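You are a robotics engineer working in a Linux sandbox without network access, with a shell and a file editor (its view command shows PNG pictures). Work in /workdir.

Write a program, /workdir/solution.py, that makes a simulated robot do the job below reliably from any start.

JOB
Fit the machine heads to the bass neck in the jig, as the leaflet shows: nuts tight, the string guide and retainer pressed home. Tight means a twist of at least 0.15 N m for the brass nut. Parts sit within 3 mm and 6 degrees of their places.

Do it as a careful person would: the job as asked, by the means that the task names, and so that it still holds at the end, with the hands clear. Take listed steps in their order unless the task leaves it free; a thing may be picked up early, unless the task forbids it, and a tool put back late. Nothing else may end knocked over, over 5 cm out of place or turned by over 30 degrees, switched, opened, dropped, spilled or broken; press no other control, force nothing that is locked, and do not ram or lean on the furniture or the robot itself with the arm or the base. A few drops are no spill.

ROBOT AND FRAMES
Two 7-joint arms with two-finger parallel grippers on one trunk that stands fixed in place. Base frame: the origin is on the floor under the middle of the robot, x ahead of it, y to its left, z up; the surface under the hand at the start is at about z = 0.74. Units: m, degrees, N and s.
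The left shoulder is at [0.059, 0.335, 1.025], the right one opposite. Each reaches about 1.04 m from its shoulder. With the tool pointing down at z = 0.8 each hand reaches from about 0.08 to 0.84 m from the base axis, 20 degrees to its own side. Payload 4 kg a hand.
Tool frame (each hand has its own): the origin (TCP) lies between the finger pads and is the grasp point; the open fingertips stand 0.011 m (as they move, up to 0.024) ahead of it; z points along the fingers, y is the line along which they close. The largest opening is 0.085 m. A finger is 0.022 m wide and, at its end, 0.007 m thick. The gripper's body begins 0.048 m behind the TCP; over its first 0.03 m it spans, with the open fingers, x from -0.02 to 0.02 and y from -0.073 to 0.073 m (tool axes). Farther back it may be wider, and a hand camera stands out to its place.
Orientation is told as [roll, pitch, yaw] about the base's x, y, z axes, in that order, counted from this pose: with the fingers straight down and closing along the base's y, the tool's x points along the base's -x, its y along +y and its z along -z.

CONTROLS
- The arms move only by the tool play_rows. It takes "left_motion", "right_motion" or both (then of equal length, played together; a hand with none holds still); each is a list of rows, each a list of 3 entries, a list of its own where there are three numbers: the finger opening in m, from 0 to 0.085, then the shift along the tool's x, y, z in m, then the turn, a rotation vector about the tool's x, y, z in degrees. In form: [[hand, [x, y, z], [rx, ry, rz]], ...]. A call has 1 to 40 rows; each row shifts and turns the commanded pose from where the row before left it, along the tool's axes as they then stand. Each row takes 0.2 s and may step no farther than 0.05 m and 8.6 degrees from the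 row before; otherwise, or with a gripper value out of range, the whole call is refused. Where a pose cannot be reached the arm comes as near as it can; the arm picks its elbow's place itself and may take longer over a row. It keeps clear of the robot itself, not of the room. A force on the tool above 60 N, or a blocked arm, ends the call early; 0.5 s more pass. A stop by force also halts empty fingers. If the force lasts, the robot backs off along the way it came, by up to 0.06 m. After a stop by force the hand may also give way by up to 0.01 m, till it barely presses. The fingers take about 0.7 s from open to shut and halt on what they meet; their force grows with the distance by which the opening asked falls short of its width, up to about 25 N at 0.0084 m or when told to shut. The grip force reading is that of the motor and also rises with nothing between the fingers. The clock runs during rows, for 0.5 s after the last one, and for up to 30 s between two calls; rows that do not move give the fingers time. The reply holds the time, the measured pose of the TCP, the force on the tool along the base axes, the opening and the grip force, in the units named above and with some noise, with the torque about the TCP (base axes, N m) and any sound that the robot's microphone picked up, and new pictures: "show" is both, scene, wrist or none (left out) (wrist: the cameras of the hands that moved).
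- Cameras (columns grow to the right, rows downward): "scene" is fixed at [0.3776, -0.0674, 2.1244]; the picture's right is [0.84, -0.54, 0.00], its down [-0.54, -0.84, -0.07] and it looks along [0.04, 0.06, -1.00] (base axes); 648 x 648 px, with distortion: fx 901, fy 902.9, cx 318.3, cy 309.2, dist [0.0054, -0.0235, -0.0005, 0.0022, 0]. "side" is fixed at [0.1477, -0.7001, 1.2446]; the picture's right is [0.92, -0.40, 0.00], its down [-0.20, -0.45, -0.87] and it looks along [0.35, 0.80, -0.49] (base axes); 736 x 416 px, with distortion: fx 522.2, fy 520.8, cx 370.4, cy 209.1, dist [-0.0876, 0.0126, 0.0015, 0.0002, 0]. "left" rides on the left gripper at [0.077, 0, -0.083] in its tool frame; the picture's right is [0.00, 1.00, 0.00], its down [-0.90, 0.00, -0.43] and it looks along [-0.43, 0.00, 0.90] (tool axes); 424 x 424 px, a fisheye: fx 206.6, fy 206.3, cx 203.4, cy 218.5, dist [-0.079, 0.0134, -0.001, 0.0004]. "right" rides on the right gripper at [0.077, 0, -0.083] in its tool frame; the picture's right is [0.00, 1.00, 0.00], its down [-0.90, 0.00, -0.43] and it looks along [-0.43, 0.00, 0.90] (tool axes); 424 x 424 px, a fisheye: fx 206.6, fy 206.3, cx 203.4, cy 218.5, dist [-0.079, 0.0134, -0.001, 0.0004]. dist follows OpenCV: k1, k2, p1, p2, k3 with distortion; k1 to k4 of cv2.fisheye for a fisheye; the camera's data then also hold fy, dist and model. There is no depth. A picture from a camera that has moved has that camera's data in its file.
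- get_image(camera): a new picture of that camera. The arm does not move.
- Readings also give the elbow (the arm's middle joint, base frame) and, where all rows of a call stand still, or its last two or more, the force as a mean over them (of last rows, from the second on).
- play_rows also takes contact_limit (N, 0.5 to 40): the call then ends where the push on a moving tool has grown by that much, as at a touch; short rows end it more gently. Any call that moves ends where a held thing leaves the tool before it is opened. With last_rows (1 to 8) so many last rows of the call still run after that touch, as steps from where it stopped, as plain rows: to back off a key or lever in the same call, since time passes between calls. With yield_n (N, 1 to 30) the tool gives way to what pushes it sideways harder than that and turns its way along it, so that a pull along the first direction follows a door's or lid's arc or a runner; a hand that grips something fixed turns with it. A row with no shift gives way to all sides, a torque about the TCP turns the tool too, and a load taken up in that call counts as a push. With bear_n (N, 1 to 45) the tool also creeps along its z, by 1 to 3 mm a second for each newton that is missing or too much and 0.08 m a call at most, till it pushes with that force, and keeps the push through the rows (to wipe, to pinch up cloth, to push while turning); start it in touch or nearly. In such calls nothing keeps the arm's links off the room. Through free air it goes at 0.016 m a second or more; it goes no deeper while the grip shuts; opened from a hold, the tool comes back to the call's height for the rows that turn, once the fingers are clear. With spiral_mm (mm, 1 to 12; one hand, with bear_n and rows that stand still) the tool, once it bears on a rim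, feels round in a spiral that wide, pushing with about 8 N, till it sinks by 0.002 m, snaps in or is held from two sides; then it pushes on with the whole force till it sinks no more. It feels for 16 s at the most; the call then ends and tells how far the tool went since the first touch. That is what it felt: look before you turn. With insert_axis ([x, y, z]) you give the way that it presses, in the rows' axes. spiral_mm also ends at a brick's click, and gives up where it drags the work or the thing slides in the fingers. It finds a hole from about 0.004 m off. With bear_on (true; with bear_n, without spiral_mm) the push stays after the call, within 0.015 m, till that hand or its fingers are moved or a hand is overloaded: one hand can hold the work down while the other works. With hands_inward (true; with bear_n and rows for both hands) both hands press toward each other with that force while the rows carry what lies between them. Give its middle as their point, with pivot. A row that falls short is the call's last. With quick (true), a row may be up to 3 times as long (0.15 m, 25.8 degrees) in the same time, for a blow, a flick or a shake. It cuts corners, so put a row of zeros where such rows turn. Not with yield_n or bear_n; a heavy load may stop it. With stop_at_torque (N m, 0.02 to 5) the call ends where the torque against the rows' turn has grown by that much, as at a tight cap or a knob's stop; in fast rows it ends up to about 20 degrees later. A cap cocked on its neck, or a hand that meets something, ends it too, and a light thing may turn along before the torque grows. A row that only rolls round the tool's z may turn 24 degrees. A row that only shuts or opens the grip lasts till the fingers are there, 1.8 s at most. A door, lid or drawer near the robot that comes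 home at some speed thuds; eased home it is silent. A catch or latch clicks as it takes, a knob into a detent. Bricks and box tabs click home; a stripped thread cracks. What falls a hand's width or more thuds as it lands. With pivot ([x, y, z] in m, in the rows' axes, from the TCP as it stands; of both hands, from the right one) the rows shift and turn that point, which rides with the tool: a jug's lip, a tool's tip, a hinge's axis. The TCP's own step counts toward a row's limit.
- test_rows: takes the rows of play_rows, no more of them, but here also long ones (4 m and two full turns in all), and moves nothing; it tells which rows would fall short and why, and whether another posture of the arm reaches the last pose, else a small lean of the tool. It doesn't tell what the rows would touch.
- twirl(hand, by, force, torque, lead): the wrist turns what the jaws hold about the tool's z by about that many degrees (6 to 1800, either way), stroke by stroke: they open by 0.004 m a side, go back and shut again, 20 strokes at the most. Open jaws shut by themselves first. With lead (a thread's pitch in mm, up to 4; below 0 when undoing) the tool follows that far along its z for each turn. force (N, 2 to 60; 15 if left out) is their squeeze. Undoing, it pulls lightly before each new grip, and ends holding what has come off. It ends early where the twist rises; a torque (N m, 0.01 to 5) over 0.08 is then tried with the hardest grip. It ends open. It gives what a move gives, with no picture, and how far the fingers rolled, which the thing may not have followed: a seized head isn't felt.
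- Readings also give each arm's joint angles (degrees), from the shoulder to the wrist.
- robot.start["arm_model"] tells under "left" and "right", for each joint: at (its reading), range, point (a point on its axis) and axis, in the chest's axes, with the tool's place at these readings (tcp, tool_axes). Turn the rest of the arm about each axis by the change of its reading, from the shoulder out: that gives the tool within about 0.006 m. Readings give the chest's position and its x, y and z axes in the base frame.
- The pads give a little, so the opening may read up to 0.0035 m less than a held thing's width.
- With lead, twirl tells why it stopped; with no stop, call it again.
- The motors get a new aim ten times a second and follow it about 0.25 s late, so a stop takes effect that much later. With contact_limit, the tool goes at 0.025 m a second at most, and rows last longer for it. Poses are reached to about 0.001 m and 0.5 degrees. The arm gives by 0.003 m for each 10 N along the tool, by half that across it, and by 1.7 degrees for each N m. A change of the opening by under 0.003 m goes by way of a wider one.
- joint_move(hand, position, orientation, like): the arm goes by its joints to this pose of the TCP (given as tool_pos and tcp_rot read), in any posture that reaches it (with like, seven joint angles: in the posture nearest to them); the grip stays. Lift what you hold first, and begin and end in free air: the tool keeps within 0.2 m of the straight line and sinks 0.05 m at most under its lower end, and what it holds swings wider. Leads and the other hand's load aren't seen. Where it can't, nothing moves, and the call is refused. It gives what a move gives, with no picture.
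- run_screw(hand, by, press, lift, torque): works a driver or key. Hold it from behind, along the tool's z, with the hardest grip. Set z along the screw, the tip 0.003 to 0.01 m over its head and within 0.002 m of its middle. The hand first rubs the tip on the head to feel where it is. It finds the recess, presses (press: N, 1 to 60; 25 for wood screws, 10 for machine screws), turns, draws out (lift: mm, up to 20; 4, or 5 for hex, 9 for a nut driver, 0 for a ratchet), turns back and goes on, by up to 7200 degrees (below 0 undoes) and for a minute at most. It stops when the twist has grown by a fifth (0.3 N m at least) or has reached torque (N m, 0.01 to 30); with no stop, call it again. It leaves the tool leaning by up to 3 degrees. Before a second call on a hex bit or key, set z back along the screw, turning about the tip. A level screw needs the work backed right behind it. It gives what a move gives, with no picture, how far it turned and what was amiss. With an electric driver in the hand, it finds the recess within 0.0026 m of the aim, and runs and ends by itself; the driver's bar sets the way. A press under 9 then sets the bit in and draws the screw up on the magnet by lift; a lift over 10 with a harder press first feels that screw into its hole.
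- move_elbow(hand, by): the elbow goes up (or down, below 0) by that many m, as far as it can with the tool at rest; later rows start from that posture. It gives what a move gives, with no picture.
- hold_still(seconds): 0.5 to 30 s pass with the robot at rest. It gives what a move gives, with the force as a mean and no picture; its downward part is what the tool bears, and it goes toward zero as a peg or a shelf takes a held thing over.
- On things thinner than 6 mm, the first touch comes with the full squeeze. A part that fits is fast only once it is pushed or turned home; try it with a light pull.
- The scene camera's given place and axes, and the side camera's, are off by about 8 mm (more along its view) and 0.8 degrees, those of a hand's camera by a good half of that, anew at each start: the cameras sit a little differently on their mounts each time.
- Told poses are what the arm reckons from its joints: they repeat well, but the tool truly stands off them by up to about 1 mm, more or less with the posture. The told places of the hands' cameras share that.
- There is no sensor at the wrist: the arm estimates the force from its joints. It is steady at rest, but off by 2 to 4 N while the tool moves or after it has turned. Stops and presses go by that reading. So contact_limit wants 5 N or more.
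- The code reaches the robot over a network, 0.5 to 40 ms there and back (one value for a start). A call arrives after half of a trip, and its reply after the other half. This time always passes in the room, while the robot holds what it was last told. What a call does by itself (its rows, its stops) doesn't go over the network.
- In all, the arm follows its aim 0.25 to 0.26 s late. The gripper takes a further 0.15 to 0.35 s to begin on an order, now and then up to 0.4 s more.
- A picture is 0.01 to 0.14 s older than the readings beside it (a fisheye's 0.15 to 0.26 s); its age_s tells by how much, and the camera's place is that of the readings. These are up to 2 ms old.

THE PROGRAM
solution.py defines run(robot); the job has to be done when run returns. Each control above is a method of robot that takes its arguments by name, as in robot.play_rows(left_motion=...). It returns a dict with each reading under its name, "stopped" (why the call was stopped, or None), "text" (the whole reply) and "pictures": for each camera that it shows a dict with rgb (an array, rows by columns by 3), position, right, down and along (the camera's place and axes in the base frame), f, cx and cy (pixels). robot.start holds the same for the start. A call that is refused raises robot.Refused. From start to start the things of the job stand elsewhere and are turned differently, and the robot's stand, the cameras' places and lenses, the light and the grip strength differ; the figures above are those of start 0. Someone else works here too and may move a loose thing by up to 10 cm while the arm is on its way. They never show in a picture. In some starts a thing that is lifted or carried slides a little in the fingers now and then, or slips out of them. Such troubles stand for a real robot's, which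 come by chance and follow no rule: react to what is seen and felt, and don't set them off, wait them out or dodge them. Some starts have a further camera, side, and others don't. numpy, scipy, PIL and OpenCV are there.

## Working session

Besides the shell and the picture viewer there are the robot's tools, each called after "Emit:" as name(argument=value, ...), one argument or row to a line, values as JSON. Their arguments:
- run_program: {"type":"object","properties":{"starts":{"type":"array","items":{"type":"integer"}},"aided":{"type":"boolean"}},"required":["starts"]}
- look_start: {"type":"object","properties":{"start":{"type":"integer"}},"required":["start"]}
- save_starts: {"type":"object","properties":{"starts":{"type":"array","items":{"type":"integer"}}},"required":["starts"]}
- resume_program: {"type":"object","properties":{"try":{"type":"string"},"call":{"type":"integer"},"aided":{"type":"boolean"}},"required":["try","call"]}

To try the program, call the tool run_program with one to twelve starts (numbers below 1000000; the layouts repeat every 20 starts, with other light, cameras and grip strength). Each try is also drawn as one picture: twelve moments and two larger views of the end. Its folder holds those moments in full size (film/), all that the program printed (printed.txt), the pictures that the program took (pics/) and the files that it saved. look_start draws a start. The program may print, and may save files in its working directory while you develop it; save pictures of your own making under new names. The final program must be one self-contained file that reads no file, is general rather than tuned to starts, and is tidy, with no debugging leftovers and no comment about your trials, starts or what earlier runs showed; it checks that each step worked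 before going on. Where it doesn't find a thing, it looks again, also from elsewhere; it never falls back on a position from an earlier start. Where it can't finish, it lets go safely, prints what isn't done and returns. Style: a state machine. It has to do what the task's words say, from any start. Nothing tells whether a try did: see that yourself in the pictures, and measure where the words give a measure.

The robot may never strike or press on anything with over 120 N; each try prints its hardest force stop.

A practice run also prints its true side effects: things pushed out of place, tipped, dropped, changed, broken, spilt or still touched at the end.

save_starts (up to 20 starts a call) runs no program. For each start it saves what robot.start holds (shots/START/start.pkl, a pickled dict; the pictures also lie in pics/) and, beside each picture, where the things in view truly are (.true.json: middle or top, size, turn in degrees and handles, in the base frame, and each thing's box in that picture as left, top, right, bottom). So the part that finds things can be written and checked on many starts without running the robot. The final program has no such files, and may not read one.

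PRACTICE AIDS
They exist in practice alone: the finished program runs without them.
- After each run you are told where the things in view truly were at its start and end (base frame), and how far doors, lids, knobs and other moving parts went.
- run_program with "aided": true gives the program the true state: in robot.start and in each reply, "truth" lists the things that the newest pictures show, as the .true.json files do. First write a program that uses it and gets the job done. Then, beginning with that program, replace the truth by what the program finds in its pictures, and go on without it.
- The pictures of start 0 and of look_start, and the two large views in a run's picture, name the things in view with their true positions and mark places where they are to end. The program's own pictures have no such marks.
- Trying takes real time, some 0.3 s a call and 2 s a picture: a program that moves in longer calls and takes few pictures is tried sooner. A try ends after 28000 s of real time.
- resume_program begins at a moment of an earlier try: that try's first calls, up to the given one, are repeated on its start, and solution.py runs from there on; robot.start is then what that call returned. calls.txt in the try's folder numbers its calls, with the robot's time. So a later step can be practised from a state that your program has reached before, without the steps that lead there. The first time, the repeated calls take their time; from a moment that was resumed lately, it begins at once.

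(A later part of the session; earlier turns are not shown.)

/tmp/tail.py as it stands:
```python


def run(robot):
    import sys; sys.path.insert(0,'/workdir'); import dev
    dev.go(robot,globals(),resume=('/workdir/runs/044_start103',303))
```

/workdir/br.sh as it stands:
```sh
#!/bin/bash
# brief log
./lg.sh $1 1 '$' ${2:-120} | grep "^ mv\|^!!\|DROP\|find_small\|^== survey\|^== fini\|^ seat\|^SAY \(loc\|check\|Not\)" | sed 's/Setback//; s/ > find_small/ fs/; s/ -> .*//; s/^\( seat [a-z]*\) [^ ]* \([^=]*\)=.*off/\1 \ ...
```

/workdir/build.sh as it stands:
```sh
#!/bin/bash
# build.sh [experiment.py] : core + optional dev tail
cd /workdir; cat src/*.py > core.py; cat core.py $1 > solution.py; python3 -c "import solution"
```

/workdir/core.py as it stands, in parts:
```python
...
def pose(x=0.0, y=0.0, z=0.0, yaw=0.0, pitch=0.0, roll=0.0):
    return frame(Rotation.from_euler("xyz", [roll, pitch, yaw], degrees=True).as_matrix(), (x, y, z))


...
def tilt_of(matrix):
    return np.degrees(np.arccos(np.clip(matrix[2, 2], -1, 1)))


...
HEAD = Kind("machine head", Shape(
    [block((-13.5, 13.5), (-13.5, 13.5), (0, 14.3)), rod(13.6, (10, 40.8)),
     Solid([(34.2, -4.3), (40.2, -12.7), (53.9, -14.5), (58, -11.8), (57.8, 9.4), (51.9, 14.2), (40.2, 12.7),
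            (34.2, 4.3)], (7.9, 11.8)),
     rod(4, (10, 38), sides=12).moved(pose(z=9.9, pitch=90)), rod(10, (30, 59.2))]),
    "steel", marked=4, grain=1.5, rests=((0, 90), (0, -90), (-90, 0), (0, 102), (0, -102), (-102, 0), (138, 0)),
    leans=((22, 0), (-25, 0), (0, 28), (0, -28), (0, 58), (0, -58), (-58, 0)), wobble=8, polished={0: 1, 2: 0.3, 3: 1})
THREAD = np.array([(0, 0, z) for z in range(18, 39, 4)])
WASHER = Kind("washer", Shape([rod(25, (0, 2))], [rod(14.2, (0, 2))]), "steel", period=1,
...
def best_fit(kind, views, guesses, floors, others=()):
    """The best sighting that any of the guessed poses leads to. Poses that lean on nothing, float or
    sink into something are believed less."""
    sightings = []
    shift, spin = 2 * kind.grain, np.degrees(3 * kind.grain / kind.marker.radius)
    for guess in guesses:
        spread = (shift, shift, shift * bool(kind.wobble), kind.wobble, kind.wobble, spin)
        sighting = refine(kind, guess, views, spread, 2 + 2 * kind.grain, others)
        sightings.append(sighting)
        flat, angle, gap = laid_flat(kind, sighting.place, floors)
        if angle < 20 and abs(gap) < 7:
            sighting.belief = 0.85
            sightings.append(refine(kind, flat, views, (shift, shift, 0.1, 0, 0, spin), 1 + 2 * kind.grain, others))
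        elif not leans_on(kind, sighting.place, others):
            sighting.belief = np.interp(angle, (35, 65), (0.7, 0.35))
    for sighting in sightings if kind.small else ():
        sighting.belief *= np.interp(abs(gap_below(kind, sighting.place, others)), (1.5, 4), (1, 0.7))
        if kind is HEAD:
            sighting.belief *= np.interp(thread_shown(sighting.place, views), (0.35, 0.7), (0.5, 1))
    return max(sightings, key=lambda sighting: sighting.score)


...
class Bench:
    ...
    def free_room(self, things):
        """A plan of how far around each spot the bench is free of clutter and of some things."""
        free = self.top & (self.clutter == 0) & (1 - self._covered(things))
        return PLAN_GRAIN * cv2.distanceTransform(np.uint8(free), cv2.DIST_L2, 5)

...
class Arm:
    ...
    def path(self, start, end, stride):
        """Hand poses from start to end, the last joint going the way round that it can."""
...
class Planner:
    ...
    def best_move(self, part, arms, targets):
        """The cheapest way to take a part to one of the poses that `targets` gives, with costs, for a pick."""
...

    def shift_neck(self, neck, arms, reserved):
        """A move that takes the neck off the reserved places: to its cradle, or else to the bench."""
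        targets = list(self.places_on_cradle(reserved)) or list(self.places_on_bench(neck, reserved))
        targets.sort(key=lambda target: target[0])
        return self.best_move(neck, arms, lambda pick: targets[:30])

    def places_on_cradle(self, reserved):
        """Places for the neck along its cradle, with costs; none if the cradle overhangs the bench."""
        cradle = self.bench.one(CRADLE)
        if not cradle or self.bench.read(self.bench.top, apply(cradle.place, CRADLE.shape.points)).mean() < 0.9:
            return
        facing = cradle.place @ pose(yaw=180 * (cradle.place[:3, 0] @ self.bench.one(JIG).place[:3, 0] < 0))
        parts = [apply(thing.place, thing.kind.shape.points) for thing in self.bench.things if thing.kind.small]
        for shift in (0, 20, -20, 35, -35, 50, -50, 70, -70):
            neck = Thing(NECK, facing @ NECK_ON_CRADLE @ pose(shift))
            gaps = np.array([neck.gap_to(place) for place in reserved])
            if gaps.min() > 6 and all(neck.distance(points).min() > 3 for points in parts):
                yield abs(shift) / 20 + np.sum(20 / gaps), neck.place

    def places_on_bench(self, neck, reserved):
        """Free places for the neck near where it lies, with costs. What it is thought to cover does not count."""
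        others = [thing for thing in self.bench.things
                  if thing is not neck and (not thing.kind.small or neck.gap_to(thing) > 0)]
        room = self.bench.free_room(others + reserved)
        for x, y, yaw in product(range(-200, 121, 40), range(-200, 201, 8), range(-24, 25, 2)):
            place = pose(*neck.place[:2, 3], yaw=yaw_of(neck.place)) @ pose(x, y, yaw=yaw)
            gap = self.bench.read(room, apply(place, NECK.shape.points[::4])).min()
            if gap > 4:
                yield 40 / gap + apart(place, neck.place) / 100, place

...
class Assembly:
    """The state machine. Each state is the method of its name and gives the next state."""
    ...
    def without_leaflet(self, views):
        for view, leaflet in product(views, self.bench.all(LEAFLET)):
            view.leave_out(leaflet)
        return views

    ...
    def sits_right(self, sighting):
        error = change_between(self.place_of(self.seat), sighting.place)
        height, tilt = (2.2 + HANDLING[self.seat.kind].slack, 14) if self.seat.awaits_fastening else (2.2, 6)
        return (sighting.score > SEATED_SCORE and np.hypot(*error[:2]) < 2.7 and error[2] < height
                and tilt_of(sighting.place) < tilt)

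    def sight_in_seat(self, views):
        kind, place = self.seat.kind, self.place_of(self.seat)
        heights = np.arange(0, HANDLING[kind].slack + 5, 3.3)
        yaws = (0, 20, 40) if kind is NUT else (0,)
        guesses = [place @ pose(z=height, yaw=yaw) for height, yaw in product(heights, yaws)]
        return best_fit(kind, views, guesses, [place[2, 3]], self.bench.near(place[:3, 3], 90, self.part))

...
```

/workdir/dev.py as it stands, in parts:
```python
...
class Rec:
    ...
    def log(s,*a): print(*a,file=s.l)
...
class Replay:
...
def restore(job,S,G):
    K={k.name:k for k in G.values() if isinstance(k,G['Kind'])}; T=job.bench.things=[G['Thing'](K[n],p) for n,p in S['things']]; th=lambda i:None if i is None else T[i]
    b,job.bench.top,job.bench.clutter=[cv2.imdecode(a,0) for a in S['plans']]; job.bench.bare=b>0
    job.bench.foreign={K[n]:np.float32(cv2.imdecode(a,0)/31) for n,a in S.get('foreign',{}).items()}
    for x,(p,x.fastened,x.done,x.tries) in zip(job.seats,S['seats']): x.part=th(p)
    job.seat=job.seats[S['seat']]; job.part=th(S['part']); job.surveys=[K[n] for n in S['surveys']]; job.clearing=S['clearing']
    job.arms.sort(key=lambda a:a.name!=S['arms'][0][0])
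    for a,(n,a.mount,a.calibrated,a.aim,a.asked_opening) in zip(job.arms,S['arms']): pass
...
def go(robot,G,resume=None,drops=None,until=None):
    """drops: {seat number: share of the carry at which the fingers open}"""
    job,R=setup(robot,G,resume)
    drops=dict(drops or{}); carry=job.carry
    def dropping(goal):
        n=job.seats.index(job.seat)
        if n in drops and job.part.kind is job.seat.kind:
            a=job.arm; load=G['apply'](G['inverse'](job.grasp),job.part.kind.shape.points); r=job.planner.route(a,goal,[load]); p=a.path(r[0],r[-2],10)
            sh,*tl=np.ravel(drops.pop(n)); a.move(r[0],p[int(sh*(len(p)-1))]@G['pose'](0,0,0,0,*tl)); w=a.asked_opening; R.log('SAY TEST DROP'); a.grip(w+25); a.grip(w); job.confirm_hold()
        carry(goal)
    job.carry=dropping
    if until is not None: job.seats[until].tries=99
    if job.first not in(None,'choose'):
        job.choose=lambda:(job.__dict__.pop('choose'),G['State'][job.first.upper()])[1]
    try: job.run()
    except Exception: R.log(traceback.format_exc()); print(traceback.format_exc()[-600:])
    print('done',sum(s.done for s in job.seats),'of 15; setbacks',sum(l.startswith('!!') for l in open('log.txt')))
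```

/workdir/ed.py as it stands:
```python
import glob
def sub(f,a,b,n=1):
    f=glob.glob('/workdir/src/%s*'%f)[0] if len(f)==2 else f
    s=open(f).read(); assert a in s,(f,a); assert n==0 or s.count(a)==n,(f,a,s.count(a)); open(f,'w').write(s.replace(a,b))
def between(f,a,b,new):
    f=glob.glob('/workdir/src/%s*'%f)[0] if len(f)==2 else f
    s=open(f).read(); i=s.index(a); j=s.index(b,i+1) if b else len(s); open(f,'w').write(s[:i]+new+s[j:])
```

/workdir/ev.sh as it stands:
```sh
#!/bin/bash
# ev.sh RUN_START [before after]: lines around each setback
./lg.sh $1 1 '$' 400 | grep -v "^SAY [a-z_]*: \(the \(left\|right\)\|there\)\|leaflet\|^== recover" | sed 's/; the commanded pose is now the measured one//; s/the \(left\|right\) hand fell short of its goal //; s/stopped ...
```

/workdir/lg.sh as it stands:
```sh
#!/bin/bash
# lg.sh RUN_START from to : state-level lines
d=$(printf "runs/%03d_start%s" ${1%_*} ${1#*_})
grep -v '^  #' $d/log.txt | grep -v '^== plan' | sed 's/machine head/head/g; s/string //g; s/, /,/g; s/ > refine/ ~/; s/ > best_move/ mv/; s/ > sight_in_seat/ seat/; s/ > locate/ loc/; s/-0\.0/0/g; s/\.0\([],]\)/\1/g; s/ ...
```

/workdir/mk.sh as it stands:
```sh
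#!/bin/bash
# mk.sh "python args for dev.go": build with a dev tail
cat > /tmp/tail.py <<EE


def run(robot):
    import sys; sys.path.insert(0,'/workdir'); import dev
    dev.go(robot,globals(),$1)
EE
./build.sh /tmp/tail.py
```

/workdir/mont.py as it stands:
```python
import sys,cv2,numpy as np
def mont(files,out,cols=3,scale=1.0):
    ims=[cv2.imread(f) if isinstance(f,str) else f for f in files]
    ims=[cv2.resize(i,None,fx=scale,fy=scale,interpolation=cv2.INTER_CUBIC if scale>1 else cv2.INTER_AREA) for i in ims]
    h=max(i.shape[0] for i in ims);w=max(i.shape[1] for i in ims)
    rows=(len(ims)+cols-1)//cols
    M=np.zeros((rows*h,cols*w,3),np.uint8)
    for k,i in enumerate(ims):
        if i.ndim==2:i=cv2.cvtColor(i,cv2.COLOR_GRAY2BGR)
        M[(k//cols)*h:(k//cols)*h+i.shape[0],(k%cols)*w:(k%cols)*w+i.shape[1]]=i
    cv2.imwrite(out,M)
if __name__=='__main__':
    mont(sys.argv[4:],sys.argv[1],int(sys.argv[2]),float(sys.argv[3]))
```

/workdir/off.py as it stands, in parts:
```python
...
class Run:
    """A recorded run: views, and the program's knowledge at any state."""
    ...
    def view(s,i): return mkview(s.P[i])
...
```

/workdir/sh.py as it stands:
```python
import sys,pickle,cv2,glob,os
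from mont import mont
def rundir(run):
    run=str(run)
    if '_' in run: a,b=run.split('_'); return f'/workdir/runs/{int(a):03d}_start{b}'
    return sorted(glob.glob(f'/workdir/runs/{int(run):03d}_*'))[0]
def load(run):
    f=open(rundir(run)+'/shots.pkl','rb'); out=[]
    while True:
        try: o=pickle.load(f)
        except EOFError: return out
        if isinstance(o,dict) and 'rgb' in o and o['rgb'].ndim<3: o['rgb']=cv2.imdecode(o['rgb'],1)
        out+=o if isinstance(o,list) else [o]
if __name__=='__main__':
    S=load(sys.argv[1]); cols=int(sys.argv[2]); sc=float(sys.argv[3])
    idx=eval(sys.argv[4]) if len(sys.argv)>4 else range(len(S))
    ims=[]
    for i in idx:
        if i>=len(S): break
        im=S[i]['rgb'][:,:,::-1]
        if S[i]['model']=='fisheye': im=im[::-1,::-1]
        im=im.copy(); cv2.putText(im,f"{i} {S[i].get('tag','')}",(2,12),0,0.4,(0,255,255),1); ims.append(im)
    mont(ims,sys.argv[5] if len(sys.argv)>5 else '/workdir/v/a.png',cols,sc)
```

View /workdir/v/m.png

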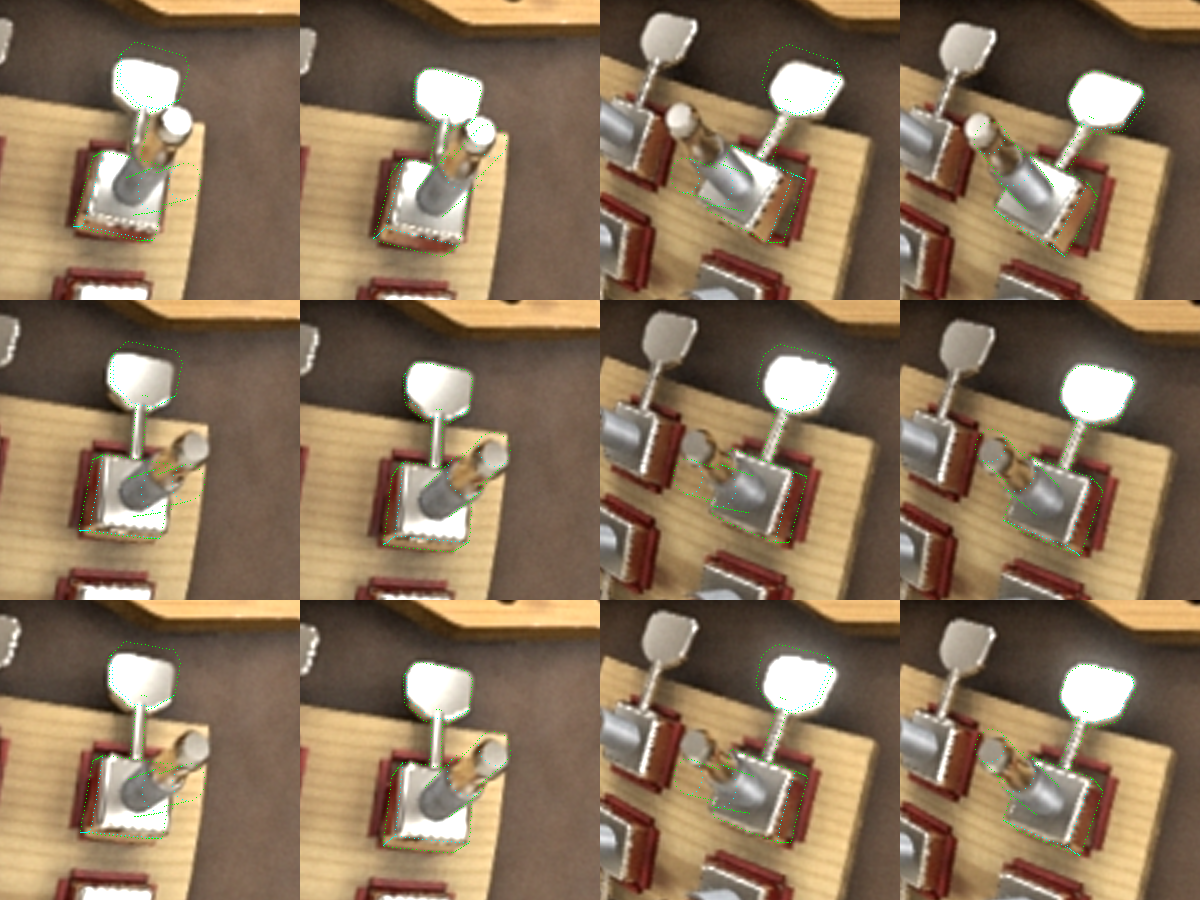

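```bash
cd /workdir && cat > /tmp/e.py <<'E'
from ed import *
sub('70','''        return best_fit(kind, views, guesses, [place[2, 3]], self''','''        if kind is HEAD:
            guesses += [place @ cocked for cocked in COCKED_IN_POCKET]
        return best_fit(kind, views, guesses, [place[2, 3]], self''')
sub('25','''THREAD = np''','''COCKED_IN_POCKET = [pose(yaw=yaw) @ pose(-3, 0, 3, 0, 12) @ pose(yaw=-yaw) for yaw in range(0, 360, 90)]
THREAD = np''')
between('60','    def shift_neck','    def places_on_cradle','''    def shift_neck(self, neck, arms, reserved):
        """A move that takes the neck off the reserved places: to its cradle, else to a free part of the
        bench, else to a part with only small things on it."""
        others = [thing for thing in self.bench.things if thing is not neck]
        large = [thing for thing in others if thing.kind.shape.high[2] > 20 or not thing.kind.small]
        for places in (self.places_on_cradle(reserved), self.places_on_bench(neck, reserved + others),
                       self.places_on_bench(neck, reserved + large)):
            targets = sorted(places, key=lambda target: target[0])[:30]
            if targets:
                return self.best_move(neck, arms, lambda pick: targets)
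        return None

''')
between('60','    def places_on_bench','        for x, y, yaw in product(range(-200','''    def places_on_bench(self, neck, avoided):
        """Places for the neck not far from where it lies, with costs."""
        room = self.bench.free_room(avoided)
''')
E
python3 - < /tmp/e.py && ./build.sh && cat > /tmp/a.py <<'E'
import sys; sys.path.insert(0,'/workdir')
from off import *
import glob
runs=['45_103']+[d.split('/')[1].replace('_start','_').lstrip('0') for d in sorted(glob.glob('runs/03[24]_start2*'))]
for run in runs[int(sys.argv[1])::2]:
    R=Run(run); out=[]
    for S in R.S:
        if S['state']=='check' and S['seat']<4:
            import dev,core
            idx=[S['pic'],S['pic']+1]; j=Assembly(dev.Replay(R.d)); dev.restore(j,S,vars(core))
            s=j.sight_in_seat(j.without_leaflet([R.view(i) for i in idx]))
            out.append('%s%.2f/t%.0f'%('' if j.sits_right(s) else 'NO:',s.score,tilt_of(s.place)))
    print(run,*out,flush=True)
E
python3 /tmp/a.py 0 & python3 /tmp/a.py 1; wait
```

```text
32_205 0.35/t0 0.37/t0 0.33/t0 0.28/t0
32_210 0.42/t0 0.34/t0 0.40/t0 0.31/t0
32_212 0.38/t0 0.36/t0 0.35/t0 0.34/t0
45_103 0.41/t0 0.41/t0 0.33/t6 NO:0.22/t15 0.41/t0 0.41/t0 0.31/t0 NO:0.28/t13 0.41/t0 0.40/t0 0.35/t0 NO:0.30/t12 0.38/t0 0.38/t0 0.33/t0 NO:0.29/t12
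34_200 0.43/t0 0.36/t0 0.36/t0 0.39/t0
32_206 0.42/t0 0.36/t0 0.38/t0 0.36/t0
34_203 0.40/t0 0.38/t0 0.36/t0 0.38/t0
32_211 0.36/t0 0.31/t0 0.35/t0 0.33/t0
34_209 0.41/t0 0.30/t0 0.37/t0 0.25/t0
32_213 0.36/t0 0.37/t0 0.33/t0 0.33/t0
34_215 0.33/t0 0.35/t0 0.33/t0 0.34/t0
34_201 0.38/t0 0.35/t0 0.38/t0 0.36/t0
34_218 0.41/t0 0.37/t0 0.37/t0 0.36/t0
34_208 0.40/t0 0.36/t0 0.33/t0 0.33/t0
34_214 0.38/t0 0.37/t0 0.36/t0 0.35/t0
34_217 0.35/t0 0.35/t0 0.38/t0 0.36/t0
34_219 0.37/t0 0.32/t0 0.26/t0 0.31/t0
```

```bash
cd /workdir && ./mk.sh "resume=('/workdir/runs/044_start103',303)"
```

```text
(no output)
```

Emit:
resume_program(
  try="044_start103",
  call=303,
  aided=true,
)

```text
start 103: the program ran to its end; ended at 844 s after 173 calls; force stops 0; side effects: none; picture: runs/046_start103/film.png
truly, at the start (base frame, m): machine head middle [0.328, 0.325, 0.77], turned 19.0 degrees; machine head middle [0.449, 0.195, 0.77], turned -50.0 degrees; machine head middle [0.503, 0.321, 0.77], turned 137.0 degrees; machine head middle [0.56, 0.176, 0.77], turned -94.0 degrees; bass neck middle [0.331, -0.079, 0.774], turned -87.0 degrees; washer middle [0.606, -0.07, 0.758], turned -90.0 degrees; washer middle [0.606, -0.124, 0.758], turned -90.0 degrees; washer middle [0.606, -0.178, 0.758], turned -90.0 degrees; washer middle [0.606, -0.232, 0.758], turned -90.0 degrees; brass nut middle [0.487, -0.004, 0.756], turned -164.0 degrees; brass nut middle [0.736, -0.291, 0.744], turned 66.0 degrees; brass nut middle [0.402, -0.149, 0.744], turned -69.0 degrees; brass nut middle [0.612, -0.372, 0.744], turned -5.0 degrees; white string guide middle [0.669, 0.316, 0.745], turned 176.0 degrees; black string retainer middle [0.49, -0.309, 0.75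], turned -100.0 degrees; green parts board middle [0.585, -0.19, 0.748], turned -90.0 degrees
truly, at the end (base frame, m): machine head middle [0.439, 0.116, 0.782], turned -90.0 degrees; machine head middle [0.531, 0.115, 0.782], turned 90.0 degrees; machine head middle [0.439, 0.052, 0.782], turned -90.0 degrees; machine head middle [0.531, 0.051, 0.782], turned 90.0 degrees; bass neck middle [0.485, -0.096, 0.78], turned -90.0 degrees; washer middle [0.606, -0.07, 0.758], turned -90.0 degrees; washer middle [0.606, -0.124, 0.758], turned -90.0 degrees; washer middle [0.606, -0.178, 0.758], turned -90.0 degrees; washer middle [0.606, -0.232, 0.758], turned -90.0 degrees; brass nut middle [0.586, 0.195, 0.744], turned -120.0 degrees; brass nut middle [0.736, -0.291, 0.744], turned 66.0 degrees; brass nut middle [0.402, -0.149, 0.744], turned -69.0 degrees; brass nut middle [0.612, -0.372, 0.744], turned -5.0 degrees; white string guide middle [0.669, 0.316, 0.745], turned 176.0 degrees; black string retainer middle [0.335, -0.08, 0.752], turned -75.0 degrees; black power plug middle [0.462, 0.536, 0.746], turned -90.0 degrees
done 5 of 15; setbacks 1
```

```bash
cd /workdir && ./ev.sh 46_103 2 6 | head -70
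```

```text
 seat head [466.3,115.1,15.4,172.8,15] 0.25=0.59*0.50 err[1.5,1.7,-1.5] t18 off[5.2,-0.6,3.4,1.2,-15,-7]
 seat head [466.4,113.7,17.6,170.9,16.7] 0.26=0.62*0.49 err[1,1.2,-0.2] t18 off[5.3,-2.1,5.6,1.1,-16.7,-8.9]
!! check ('the head does not sit right')
SAY check: the head does not sit right
== locate head3 head #55 pic21 645s
 loc head [466,112.5,16.6,169.8,17.1] 0.33=0.65*0.60 err[0.6,-0.5,-1.2] t18
 loc head [466.4,113,18.2,169.9,17.8] 0.27=0.62*0.52 err[0.7,0.1,0] t18
 mv left cost 2.1/2.3 w28/36 [457.3,112.1,46.9,-10.1,17.8] -> [505.3,263,30.1,30,0]
== pick head3 head #63 pic25 659s
 ~ head [466.3,113.5,18.2,170.3,17.8] 0.33=0.59*0.57 err[0.5,0.4,0] t18 d[-0.2,0.5,0,0,0,0.4]
--
 seat neck [485.5,82.4,28,-90.3,0] 0.48=0.75*0.64 err[-0.4,1.2,0.5] t0 off[0.4,-1.2,0,0,0,-0.2]
== finish washer5 neck #172 pic51 839s
SAY Not done: washer,washer,washer,washer,nut,nut,nut,nut,guide,retainer.
```

```bash
cd /workdir && cat > /tmp/e.py <<'E'
from ed import *
sub('/workdir/dev.py','''    drops=dict(drops or{}); carry''','''    if isinstance(drops,int):
        g=np.random.default_rng(R.id+drops); drops={int(n):float(g.uniform(0.05,1)) for n in [g.integers(4),g.integers(5,9),g.integers(9,13),g.integers(13,15)]+[4]*int(g.random()<0.6)}; R.log('SAY drops',drops)
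    drops=dict(drops or{}); carry''')
E
python3 - < /tmp/e.py && ./mk.sh "drops=1"
```

```text
(no output)
```

Emit:
run_program(
  starts=[219,200,208,209,214,217],
  aided=true,
)

```text
start 219: the program ran to its end; ended at 2854 s after 1621 calls; force stops 0; side effects: none; picture: runs/047_start219/film.png
truly, at the start (base frame, m): machine head middle [0.347, 0.329, 0.77], turned 125.0 degrees; machine head middle [0.308, 0.211, 0.77], turned 154.0 degrees; machine head middle [0.518, 0.262, 0.77], turned -89.0 degrees; machine head middle [0.425, 0.242, 0.77], turned -146.0 degrees; bass neck middle [0.293, -0.15, 0.774], turned -103.0 degrees; washer middle [0.556, -0.02, 0.758], turned -90.0 degrees; washer middle [0.556, -0.074, 0.758], turned -90.0 degrees; washer middle [0.556, -0.128, 0.758], turned -90.0 degrees; washer middle [0.556, -0.182, 0.758], turned -90.0 degrees; brass nut middle [0.485, -0.261, 0.75], turned 98.0 degrees; brass nut middle [0.624, -0.323, 0.744], turned 64.0 degrees; brass nut middle [0.426, 0.04, 0.756], turned 16.0 degrees; brass nut middle [0.469, -0.13, 0.744], turned -57.0 degrees; white string guide middle [0.522, 0.037, 0.745], turned 138.0 degrees; black string retainer middle [0.471, -0.051, 0.75], turned -47.0 degrees; green parts board middle [0.535, -0.14, 0.748], turned -90.0 degrees
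truly, at the end (base frame, m): machine head middle [0.389, 0.166, 0.782], turned -90.0 degrees; machine head middle [0.389, 0.102, 0.782], turned -91.0 degrees; machine head middle [0.481, 0.164, 0.782], turned 90.0 degrees; machine head middle [0.481, 0.1, 0.782], turned 89.0 degrees; bass neck middle [0.432, -0.045, 0.78], turned -91.0 degrees; washer middle [0.459, 0.101, 0.784], turned -103.0 degrees; washer middle [0.459, 0.164, 0.784], turned -75.0 degrees; washer middle [0.411, 0.101, 0.784], turned -75.0 degrees; washer middle [0.412, 0.165, 0.784], turned 13.0 degrees; brass nut middle [0.459, 0.165, 0.788], turned 173.0 degrees; brass nut middle [0.411, 0.165, 0.788], turned 90.0 degrees; brass nut middle [0.411, 0.101, 0.788], turned 84.0 degrees; brass nut middle [0.459, 0.101, 0.788], turned -104.0 degrees; white string guide middle [0.472, 0.296, 0.743], turned 0.0 degrees; black string retainer middle [0.549, 0.228, 0.75], turned -17.0 degrees; black power plug middle [0.412, 0.544, 0.746], turned -90.0 degrees
done 13 of 15; setbacks 27

start 200: the program ran to its end; ended at 2129 s after 1242 calls; force stops 0; side effects: hs nut1 on the floor; picture: runs/047_start200/film.png
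truly, at the start (base frame, m): machine head middle [0.595, 0.132, 0.77], turned -21.0 degrees; machine head middle [0.408, 0.398, 0.77], turned -63.0 degrees; machine head middle [0.328, 0.317, 0.77], turned -69.0 degrees; machine head middle [0.572, 0.298, 0.77], turned 4.0 degrees; bass neck middle [0.348, -0.079, 0.774], turned -88.0 degrees; washer middle [0.606, -0.02, 0.758], turned -90.0 degrees; washer middle [0.606, -0.074, 0.758], turned -90.0 degrees; washer middle [0.606, -0.128, 0.758], turned -90.0 degrees; washer middle [0.606, -0.182, 0.758], turned -90.0 degrees; brass nut middle [0.433, 0.037, 0.744], turned -41.0 degrees; brass nut middle [0.277, 0.015, 0.744], turned 16.0 degrees; brass nut middle [0.482, -0.306, 0.744], turned -165.0 degrees; brass nut middle [0.434, -0.176, 0.744], turned -39.0 degrees; white string guide middle [0.584, 0.042, 0.745], turned 131.0 degrees; black string retainer middle [0.426, -0.067, 0.75], turned 38.0 degrees; green parts board middle [0.585, -0.14, 0.748], turned -90.0 degrees
truly, at the end (base frame, m): machine head middle [0.531, 0.1, 0.782], turned 88.0 degrees; machine head middle [0.439, 0.165, 0.782], turned -90.0 degrees; machine head middle [0.439, 0.102, 0.782], turned -90.0 degrees; machine head middle [0.531, 0.165, 0.782], turned 90.0 degrees; bass neck middle [0.484, -0.047, 0.78], turned -91.0 degrees; washer middle [0.51, 0.101, 0.784], turned 145.0 degrees; washer middle [0.509, 0.165, 0.784], turned -113.0 degrees; washer middle [0.461, 0.101, 0.784], turned -150.0 degrees; washer middle [0.462, 0.165, 0.784], turned -97.0 degrees; brass nut middle [0.509, 0.101, 0.788], turned 44.0 degrees; brass nut middle [0.644, -0.377, 0.004], turned -56.0 degrees; brass nut middle [0.461, 0.101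, 0.788], turned 169.0 degrees; brass nut middle [0.509, 0.165, 0.788], turned -75.0 degrees; white string guide middle [0.584, 0.042, 0.745], turned 131.0 degrees; black string retainer middle [0.426, -0.069, 0.746], turned 51.0 degrees; black power plug middle [0.462, 0.544, 0.746], turned -90.0 degrees
done 12 of 15; setbacks 9

start 208: the program ran to its end; ended at 2154 s after 1309 calls; force stops 0; side effects: none; picture: runs/047_start208/film.png
truly, at the start (base frame, m): machine head middle [0.595, 0.147, 0.77], turned 34.0 degrees; machine head middle [0.441, 0.215, 0.77], turned 123.0 degrees; machine head middle [0.548, 0.301, 0.77], turned -154.0 degrees; machine head middle [0.39, 0.328, 0.77], turned -73.0 degrees; bass neck middle [0.333, -0.101, 0.774], turned -86.0 degrees; washer middle [0.604, -0.069, 0.758], turned -91.0 degrees; washer middle [0.603, -0.123, 0.758], turned -91.0 degrees; washer middle [0.602, -0.177, 0.758], turned -91.0 degrees; washer middle [0.602, -0.231, 0.758], turned -91.0 degrees; brass nut middle [0.505, -0.314, 0.744], turned 65.0 degrees; brass nut middle [0.497, -0.033, 0.756], turned 111.0 degrees; brass nut middle [0.564, -0.013, 0.744], turned 1.0 degrees; brass nut middle [0.448, -0.067, 0.744], turned -17.0 degrees; white string guide middle [0.301, 0.294, 0.745], turned 78.0 degrees; black string retainer middle [0.42, -0.147, 0.75], turned -155.0 degrees; green parts board middle [0.581, -0.189, 0.748], turned -91.0 degrees
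truly, at the end (base frame, m): machine head middle [0.531, 0.05, 0.782], turned 89.0 degrees; machine head middle [0.531, 0.115, 0.782], turned 90.0 degrees; machine head middle [0.439, 0.052, 0.782], turned -91.0 degrees; machine head middle [0.439, 0.116, 0.782], turned -91.0 degrees; bass neck middle [0.484, -0.096, 0.78], turned -90.0 degrees; washer middle [0.508, 0.051, 0.784], turned 157.0 degrees; washer middle [0.509, 0.115, 0.784], turned -162.0 degrees; washer middle [0.461, 0.051, 0.784], turned -55.0 degrees; washer middle [0.462, 0.116, 0.784], turned -119.0 degrees; brass nut middle [0.461, 0.051, 0.788], turned 87.0 degrees; brass nut middle [0.461, 0.115, 0.788], turned 61.0 degrees; brass nut middle [0.509, 0.051, 0.788], turned -58.0 degrees; brass nut middle [0.509, 0.116, 0.788], turned -33.0 degrees; white string guide middle [0.485, -0.015, 0.792], turned 90.0 degrees; black string retainer middle [0.485, 0.013, 0.785], turned -55.0 degrees; black power plug middle [0.462, 0.536, 0.746], turned -90.0 degrees
done 15 of 15; setbacks 9

start 209: the program ran to its end; ended at 1859 s after 895 calls; force stops 0; side effects: none; picture: runs/047_start209/film.png
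truly, at the start (base frame, m): machine head middle [0.34, 0.171, 0.77], turned -96.0 degrees; machine head middle [0.438, 0.141, 0.77], turned 173.0 degrees; machine head middle [0.504, 0.207, 0.77], turned 11.0 degrees; machine head middle [0.617, 0.216, 0.77], turned -115.0 degrees; bass neck middle [0.317, -0.224, 0.774], turned -92.0 degrees; washer middle [0.606, -0.17, 0.758], turned -90.0 degrees; washer middle [0.606, -0.224, 0.758], turned -90.0 degrees; washer middle [0.606, -0.278, 0.758], turned -90.0 degrees; washer middle [0.606, -0.332, 0.758], turned -90.0 degrees; brass nut middle [0.564, -0.101, 0.744], turned -109.0 degrees; brass nut middle [0.649, -0.463, 0.744], turned 143.0 degrees; brass nut middle [0.416, -0.418, 0.744], turned 91.0 degrees; brass nut middle [0.413, -0.222, 0.744], turned 8.0 degrees; white string guide middle [0.394, 0.019, 0.745], turned -165.0 degrees; black string retainer middle [0.461, -0.409, 0.75], turned 121.0 degrees; cork neck cradle middle [0.317, -0.223, 0.751], turned -92.0 degrees
truly, at the end (base frame, m): machine head middle [0.439, 0.015, 0.782], turned -89.0 degrees; machine head middle [0.531, -0.049, 0.782], turned 90.0 degrees; machine head middle [0.531, 0.015, 0.782], turned 90.0 degrees; machine head middle [0.439, -0.049, 0.782], turned -90.0 degrees; bass neck middle [0.485, -0.196, 0.78], turned -90.0 degrees; washer middle [0.509, -0.049, 0.784], turned -63.0 degrees; washer middle [0.509, 0.015, 0.784], turned -63.0 degrees; washer middle [0.519, -0.168, 0.741], turned 131.0 degrees; washer middle [0.606, -0.332, 0.758], turned -90.0 degrees; brass nut middle [0.564, -0.101, 0.744], turned -109.0 degrees; brass nut middle [0.649, -0.463, 0.744], turned 143.0 degrees; brass nut middle [0.416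, -0.418, 0.744], turned 91.0 degrees; brass nut middle [0.413, -0.222, 0.744], turned 8.0 degrees; white string guide middle [0.371, 0.091, 0.745], turned -180.0 degrees; black string retainer middle [0.428, -0.166, 0.747], turned -49.0 degrees; black power plug middle [0.462, 0.518, 0.746], turned -90.0 degrees
done 7 of 15; setbacks 29

start 214: the program ran to its end; ended at 1517 s after 672 calls; force stops 0; side effects: none; picture: runs/047_start214/film.png
truly, at the start (base frame, m): machine head middle [0.515, 0.272, 0.77], turned -99.0 degrees; machine head middle [0.534, -0.015, 0.77], turned 81.0 degrees; machine head middle [0.33, 0.284, 0.77], turned -163.0 degrees; machine head middle [0.536, 0.123, 0.77], turned -159.0 degrees; bass neck middle [0.256, -0.081, 0.774], turned -92.0 degrees; washer middle [0.554, -0.104, 0.758], turned -94.0 degrees; washer middle [0.551, -0.158, 0.758], turned -94.0 degrees; washer middle [0.547, -0.212, 0.758], turned -94.0 degrees; washer middle [0.544, -0.266, 0.758], turned -94.0 degrees; brass nut middle [0.352, -0.251, 0.744], turned 105.0 degrees; brass nut middle [0.451, -0.009, 0.756], turned 69.0 degrees; brass nut middle [0.545, -0.329, 0.754], turned 127.0 degrees; brass nut middle [0.367, -0.349, 0.744], turned 164.0 degrees; white string guide middle [0.418, 0.237, 0.745], turned 115.0 degrees; black string retainer middle [0.381, -0.06, 0.75], turned -155.0 degrees; neck leaflet middle [0.691, -0.025, 0.873], turned -90.0 degrees
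truly, at the end (base frame, m): machine head middle [0.481, 0.115, 0.782], turned 90.0 degrees; machine head middle [0.481, 0.051, 0.782], turned 90.0 degrees; machine head middle [0.389, 0.051, 0.782], turned -90.0 degrees; machine head middle [0.389, 0.115, 0.782], turned -90.0 degrees; bass neck middle [0.435, -0.095, 0.78], turned -90.0 degrees; washer middle [0.46, 0.052, 0.784], turned -63.0 degrees; washer middle [0.46, 0.115, 0.784], turned -62.0 degrees; washer middle [0.411, 0.052, 0.784], turned -56.0 degrees; washer middle [0.473, -0.061, 0.741], turned -77.0 degrees; brass nut middle [0.352, -0.251, 0.744], turned 105.0 degrees; brass nut middle [0.348, -0.123, 0.744], turned 60.0 degrees; brass nut middle [0.545, -0.329, 0.754], turned 127.0 degrees; brass nut middle [0.367, -0.349, 0.744], turned 164.0 degrees; white string guide middle [0.418, 0.237, 0.745], turned 115.0 degrees; black string retainer middle [0.381, -0.06, 0.75], turned -155.0 degrees; black power plug middle [0.412, 0.494, 0.746], turned -90.0 degrees
done 8 of 15; setbacks 24

start 217: the program ran to its end; ended at 781 s after 366 calls; force stops 0; side effects: none; picture: runs/047_start217/film.png
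truly, at the start (base frame, m): machine head middle [0.764, 0.324, 0.77], turned 37.0 degrees; machine head middle [0.561, 0.349, 0.77], turned -10.0 degrees; machine head middle [0.68, 0.175, 0.77], turned 62.0 degrees; machine head middle [0.432, 0.277, 0.77], turned 171.0 degrees; bass neck middle [0.421, -0.064, 0.774], turned -90.0 degrees; washer middle [0.701, -0.049, 0.758], turned -91.0 degrees; washer middle [0.7, -0.103, 0.758], turned -91.0 degrees; washer middle [0.699, -0.157, 0.758], turned -91.0 degrees; washer middle [0.699, -0.211, 0.758], turned -91.0 degrees; brass nut middle [0.612, 0.006, 0.751], turned 75.0 degrees; brass nut middle [0.705, -0.306, 0.754], turned 102.0 degrees; brass nut middle [0.59, -0.069, 0.756], turned 32.0 degrees; brass nut middle [0.505, -0.308, 0.744], turned 71.0 degrees; white string guide middle [0.496, 0.352, 0.745], turned -22.0 degrees; black string retainer middle [0.526, -0.101, 0.75], turned -178.0 degrees; cork neck cradle middle [0.421, -0.063, 0.751], turned -90.0 degrees
truly, at the end (base frame, m): machine head middle [0.539, 0.165, 0.782], turned -90.0 degrees; machine head middle [0.539, 0.101, 0.782], turned -90.0 degrees; machine head middle [0.631, 0.101, 0.782], turned 90.0 degrees; machine head middle [0.631, 0.165, 0.782], turned 90.0 degrees; bass neck middle [0.421, -0.064, 0.774], turned -90.0 degrees; washer middle [0.701, -0.049, 0.758], turned -91.0 degrees; washer middle [0.7, -0.103, 0.758], turned -91.0 degrees; washer middle [0.699, -0.157, 0.758], turned -91.0 degrees; washer middle [0.699, -0.211, 0.758], turned -91.0 degrees; brass nut middle [0.474, 0.25, 0.744], turned 119.0 degrees; brass nut middle [0.705, -0.306, 0.754], turned 102.0 degrees; brass nut middle [0.59, -0.069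, 0.756], turned 32.0 degrees; brass nut middle [0.505, -0.308, 0.744], turned 71.0 degrees; white string guide middle [0.496, 0.352, 0.745], turned -22.0 degrees; black string retainer middle [0.526, -0.101, 0.75], turned -178.0 degrees; neck leaflet middle [0.834, 0.038, 0.873], turned -90.0 degrees
done 4 of 15; setbacks 22
```

```bash
cd /workdir; ./ev.sh 47_217 5 3 | head -50
```

```text
SAY drops {2: 0.6554115736797829,8: 0.20167977094535477,12: 0.29669571262706995,14: 0.24783124289857245}
== orient head0 None #0 pic0 0s
 > find_large jig [577.1,130.4,0,-90.6,0] 0.27=0.63*0.43
== calibrate head0 None #7 pic3 10s
--
 loc head [564.9,369.4,0,-100.4,0] 0.33=0.71*0.52 err[-0.1,-1.2,-0.3] t0
 mv left cost 0.2/0.3 w28/44 [564.9,369.4,30.1,79.6,0] -> [560.6,100.2,45.6,-0.1,0]
== pick head2 head #122 pic44 222s
 ~ head [564.4,369.3,0,-100.3,0] 0.28=0.70*0.39 err[-0.5,-1.3,-0.3] t0 d[-0.4,-0.1,0,0,0,0]
== fit head2 head #130 pic45 238s
SAY TEST DROP
!! fit ('the head is not in the fingers')
SAY fit: the head is not in the fingers
== search head2 head #136 pic45 246s
 > find_small head [546.6,227.6,17.2,-27.8,102] 0.27=0.67*0.40 err[0.9,0.2,-0.5] t102
== locate head2 head #144 pic49 257s
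--
 ~ head [560.5,164.4,26.9,-179.4,0.6] 0.31=0.58*0.53 err[-0.8,-0.6,-0.6] t0 d[0.3,-0.1,0.2,-0.1,-0.5,0.4]
 ~ jig [584.2,132.3,0,-90.1,0] 0.25=0.34*0.73 d[0,-0.4,0,0,0,-0.1]
== check head3 head #223 pic68 418s
 seat head [560.1,163.7,12,179.5,0] 0.34=0.62*0.54 err[-0.9,-1.1,-0.3] t0 off[-0.1,-0.6,0,0,0,-0.4]
== survey neck4 neck #227 pic70 422s
!! survey ('(out of reach)')
== locate neck4 nut #249 pic79 458s
 loc nut [609.2,5.5,8,5.4,52.6] 0.52=0.72*0.71 err[0.4,-0.3,-0.5] t50
 loc nut [609.4,5.3,8.1,6.2,51.6] 0.55=0.70*0.79 err[0.6,-0.4,-0.5] t50
--
 > find_small nut [473.1,249.2,0,-1.4,0] 0.56=0.70*0.79 err[-0.9,-0.8,0] t0
== locate neck4 nut #284 pic88 537s
 loc nut [589.7,-69.2,12,32,0] 0.51=0.62*0.83 err[-0.3,-0.2,0] t0
 mv left cost 1.1/1.3 w21/34 [589.7,-69.2,37.4,-178,0] -> [507,-39,25.4,150,0]
== pick neck4 nut #288 pic90 551s
!! pick ('(out of reach)')
== locate neck4 nut #291 pic90 556s
!! locate ('(out of reach)')
== locate neck4 nut #294 pic90 568s
!! locate ('(out of reach)')
== locate neck4 nut #297 pic90 579s
!! locate ('(out of reach)')
== locate neck4 nut #300 pic90 590s
!! locate ('(out of reach)')
== locate neck4 nut #303 pic90 601s
!! locate ('(out of reach)')
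== locate neck4 nut #306 pic90 613s
!! locate ('(out of reach)')
== locate neck4 nut #309 pic90 624s
!! locate ('(out of reach)')
== locate neck4 nut #312 pic90 634s
!! locate ('(out of reach)')
== locate neck4 nut #315 pic90 644s
```

```bash
cd /workdir && ./br.sh 47_219 | cut -c1-110 | head -130
```

```text
== survey head0 None #32 pic15 59s
 fs head [540.6,262.2,0,-179.5,0] 0.41=0.74*0.55 err[0.6,0,-0.3] t0 |  [298.7,191.2,0,63.8,0] 0.40=0.70*0.58 e
 fs guide [522.3,37.6,0,137.9,0] 0.48=0.63*0.77 err[0.3,0.6,0.2] t0
 fs washer [556.2,-127.1,17,-0.9,0] 0.68=0.76*0.89 err[0.2,0.9,0] t0 |  [556.2,-181.3,17,2,0] 0.66=0.73*0.90 e
 fs nut [469.2,-128.9,0,3,0] 0.50=0.64*0.79 err[0.2,1.1,0] t0 |  [426,40.4,12,16.9,0] 0.46=0.63*0.74 err[0,0.4
 fs retainer [471,-50,0,0.1,0] 0.50=0.72*0.69 err[0,1,0] t0
 mv left cost 2.2/2.5 w14/30 [436.8,223.8,46.2,108.3,0]
 seat head 0.36 [-0.2,-0.8,0,0,0,1.2]
 mv left cost 0.0/0.5 w28/44 [540.3,261.9,30.1,0.3,0]
 seat head 0.31 [0.8,-0.3,0,0,0,0.9]
 mv right cost 0.4/4.0 w48/72 [290.5,-158.3,47.2,-103.1,0]
 mv left cost 0.2/0.4 w28/44 [298.2,191.2,30.1,63.6,0]
 seat head 0.31 [-0.1,-0.5,0,0,0,-1]
 mv left cost 0.3/0.6 w28/44 [328.1,316.5,30.1,35.1,0]
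SAY TEST DROP
!! fit ('the head is not in the fingers')
 seat head 0.07 [-0.5,4.3,0,0,0,2.8]
 seat head 0.07 [-3.9,3.2,0,0,0,5.3]
SAY check: the head is not in its seat
 fs head
== survey head3 head #199 pic66 369s
 fs head [406,172.1,13.9,173.8,0] 0.23=0.53*0.43 err[0.1,-1.5,-3.4] t0
 mv left cost 0.1/0.1 w28/44 [406.2,174.3,45.4,-4.6,0]
 seat head 0.34 [-0.3,-0.7,0,0,0,-0.1]
== survey neck4 neck #256 pic87 498s
 mv right cost 1.0/1.5 w21/34 [426,40.9,37.4,-135,0]
 fs nut [293.9,129,0,119.3,0] 0.63=0.71*0.89 err[-0.1,1,0] t0
 mv left cost 0.8/0.8 w17/30 [470.9,-50.3,35.9,0.9,0]
 fs retainer [548.9,228.6,0,-1.4,0] 0.58=0.70*0.82 err[-0.1,0.6,0] t0
 mv left cost 4.8/6.7 w24/37 [472.9,-129.7,25.2,3.2,0]
 fs nut [486,264.1,0,30.1,0] 0.62=0.72*0.87 err[0,0.1,0] t0
 mv right cost 5.6/9.7 w24/37 [474.2,-261.8,30.4,8.2,30]
!! set_aside ('the right hand fell short of its goal (stopped in row 19 (right hand): the held thing left the 
 fs nut [409.6,43.3,6.7,-177.8,43.9] 0.50=0.70*0.72 err[-0.1,1.1,-0.4] t43
 mv left cost 5.7/9.2 w21/34 [402.1,34.6,34.5,-19.4,21.5]
 fs nut [288.6,213.2,0,-0.1,0] 0.65=0.74*0.87 err[-0.4,0.2,0] t0
 seat head 0.34 [-0.3,-0.7,0,0,0,1.2]
 seat head 0.30 [0.1,-0.4,0,0,0,1.1]
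 seat head 0.36 [-0.4,1.2,0,0,0,0.7]
 seat head 0.31 [-0.5,0.8,0,0,0,1.7]
 mv right cost 0.4/0.5 w48/72 [283.5,-191.9,47.2,-103.5,0]
 seat neck 0.50 [0.6,-0.6,0,0,0,-0.4]
 mv right cost 0.1/0.5 w25/36 [556.3,-19.1,36.8,-163.3,0]
 seat washer 0.42 [0.7,0.6,0,0,0,1.8]
 mv right cost 0.1/0.8 w25/36 [556.4,-73.4,36.8,-163.2,0]
 seat washer 0.38 [0.3,0.8,0,0,0,1.2]
 mv right cost 0.1/0.5 w25/36 [556.3,-127.4,36.8,-169.4,0]
 seat washer 0.37 [0.4,1,0,0,0,-0.1]
 mv right cost 0.1/0.7 w25/36 [556.3,-181.2,36.8,-165.2,0]
SAY TEST DROP
!! fit ('the washer is not in the fingers')
 fs washer [485.5,-55.6,4.7,-174.8,25.9] 0.27=0.43*0.87 err[0,0.4,-0.4] t27
== survey washer8 washer #591 pic181 1083s
 fs washer [485.8,-55.9,5.4,-174.4,27] 0.21=0.35*0.80 err[0.4,0.1,0.3] t27
 mv left cost 5.7/8.8 w25/36 [484,-55.5,28,-176.2,18.2]
!! pick ('the washer is no longer between the fingers')
 mv left cost 6.2/9.3 w25/36 [484.4,-57.2,28.2,-5,18.9]
 seat washer 0.38 [-0.4,-0.3,0,0,0,-0.2]
 mv left cost 0.8/0.8 w21/34 [485.9,264.3,25.4,59.9,0]
 seat nut 0.23 [-0.4,0.8,6.3,0.4,0,0.2]
 seat nut 0.28 [-0.7,1.4,0,0,0,-13.7]
 mv left cost 0.8/0.8 w21/34 [294.6,128.2,25.4,150.3,0]
!! pick ('the nut is not in the fingers')
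 fs nut [243.4,190.4,0,48.3,0] 0.58=0.70*0.83 err[0.4,0.4,0] t0
 mv right cost 2.2/2.9 w21/34 [288.5,213,25.4,30.2,0]
 seat nut 0.26 [0.3,0.9,6.7,-1.5,-0.5,-0.2]
 seat nut 0.34 [0.3,2,0,0,0,21.4]
 mv right cost 2.2/2.6 w21/34 [243.6,190.6,25.4,18.5,0]
SAY TEST DROP
!! fit ('the nut is not in the fingers')
 fs nut [350.5,138.4,0,-140.8,0] 0.59=0.69*0.85 err[-0.5,0.4,0] t180
 mv left cost 2.4/2.4 w21/28 [350.5,138.5,25.4,68.9,0]
 seat nut 0.23 [0.4,0.3,6.4,1.1,0,29.5]
 seat nut 0.31 [0.3,-0.9,0,0,0,-4.2]
 mv right cost 0.8/1.4 w21/34 [624.2,-322.2,25.4,-85.6,0]
 seat nut 0.26 [-0.2,0.7,6,-0.5,-0.6,29.1]
 seat nut 0.32 [-0.2,-0.4,0,0,0,60.2]
 mv right cost 0.5/0.8 w5/21 [521.5,38.7,27.7,-131.8,0]
SAY TEST DROP
!! fit ('the guide is not in the fingers')
 fs guide [518.8,48.6,2.8,177.4,90] 0.69=0.82*0.84 err[-0.3,0.8,-0.2] t90
 mv left cost 0.8/15.9 w10/24 [513.6,48.9,24.8,87.4,0]
 fs guide [476.6,292.1,2.8,179.7,90] 0.66=0.83*0.79 err[-0.5,0.1,-0.2] t90
 mv right cost 7.9/19.4 w44/58 [463.1,292.2,23.2,-0.5,45]
!! set_aside ('the right hand fell short of its goal (out of reach)')
 fs guide [477.2,292.1,2.8,-0.9,90] 0.63=0.82*0.77 err[0.1,0.2,-0.2] t90
 mv right cost 9.4/20.9 w44/58 [463.3,292.2,23.3,-0.9,45]
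!! set_aside ('the right hand fell short of its goal (out of reach)')
 fs guide [478.1,293,2.8,179.2,90] 0.62=0.82*0.76 err[-0.1,0.1,-0.2] t90
 mv right cost 10.9/22.4 w44/58 [464.2,293.1,23.3,-0.6,45]
!! set_aside ('the right hand fell short of its goal (out of reach)')
 fs guide [477.7,293.3,2.8,179.2,90] 0.66=0.83*0.80 err[0.6,0.4,-0.2] t90
 mv right cost 12.4/23.9 w44/58 [464,293.3,23.3,-1,45]
!! set_aside ('the right hand fell short of its goal (out of reach)')
 fs guide [477.7,294.4,2.8,179.6,90] 0.60=0.81*0.74 err[0.5,0.4,-0.2] t90
 mv right cost 13.9/25.4 w44/58 [463.5,294.4,23.3,-0.6,45]
!! set_aside ('the right hand fell short of its goal (out of reach)')
 fs guide [477.9,295.7,2.8,-0.2,90] 0.64=0.82*0.77 err[0.7,-0.3,-0.2] t90
 mv NONE
!! plan ('there is no room to take hold of the guide')
 mv NONE
!! plan ('there is no room to take hold of the guide')
 mv NONE
!! plan ('there is no room to take hold of the guide')
 mv NONE
!! plan ('there is no room to take hold of the guide')
 mv NONE
!! plan ('there is no room to take hold of the guide')
 mv NONE
!! plan ('there is no room to take hold of the guide')
 mv NONE
!! plan ('there is no room to take hold of the guide')
 mv NONE
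!! plan ('there is no room to take hold of the guide')
 mv NONE
!! plan ('there is no room to take hold of the guide')
 mv NONE
!! plan ('there is no room to take hold of the guide')
 mv NONE
!! plan ('there is no room to take hold of the guide')
 mv NONE
!! plan ('there is no room to take hold of the guide')
 mv NONE
!! plan ('there is no room to take hold of the guide')
 mv NONE
!! plan ('there is no room to take hold of the guide')
 mv NONE
!! plan ('there is no room to take hold of the guide')
== finish guide13 guide #1620 pic380 2851s
SAY Not done: guide,retainer.
```

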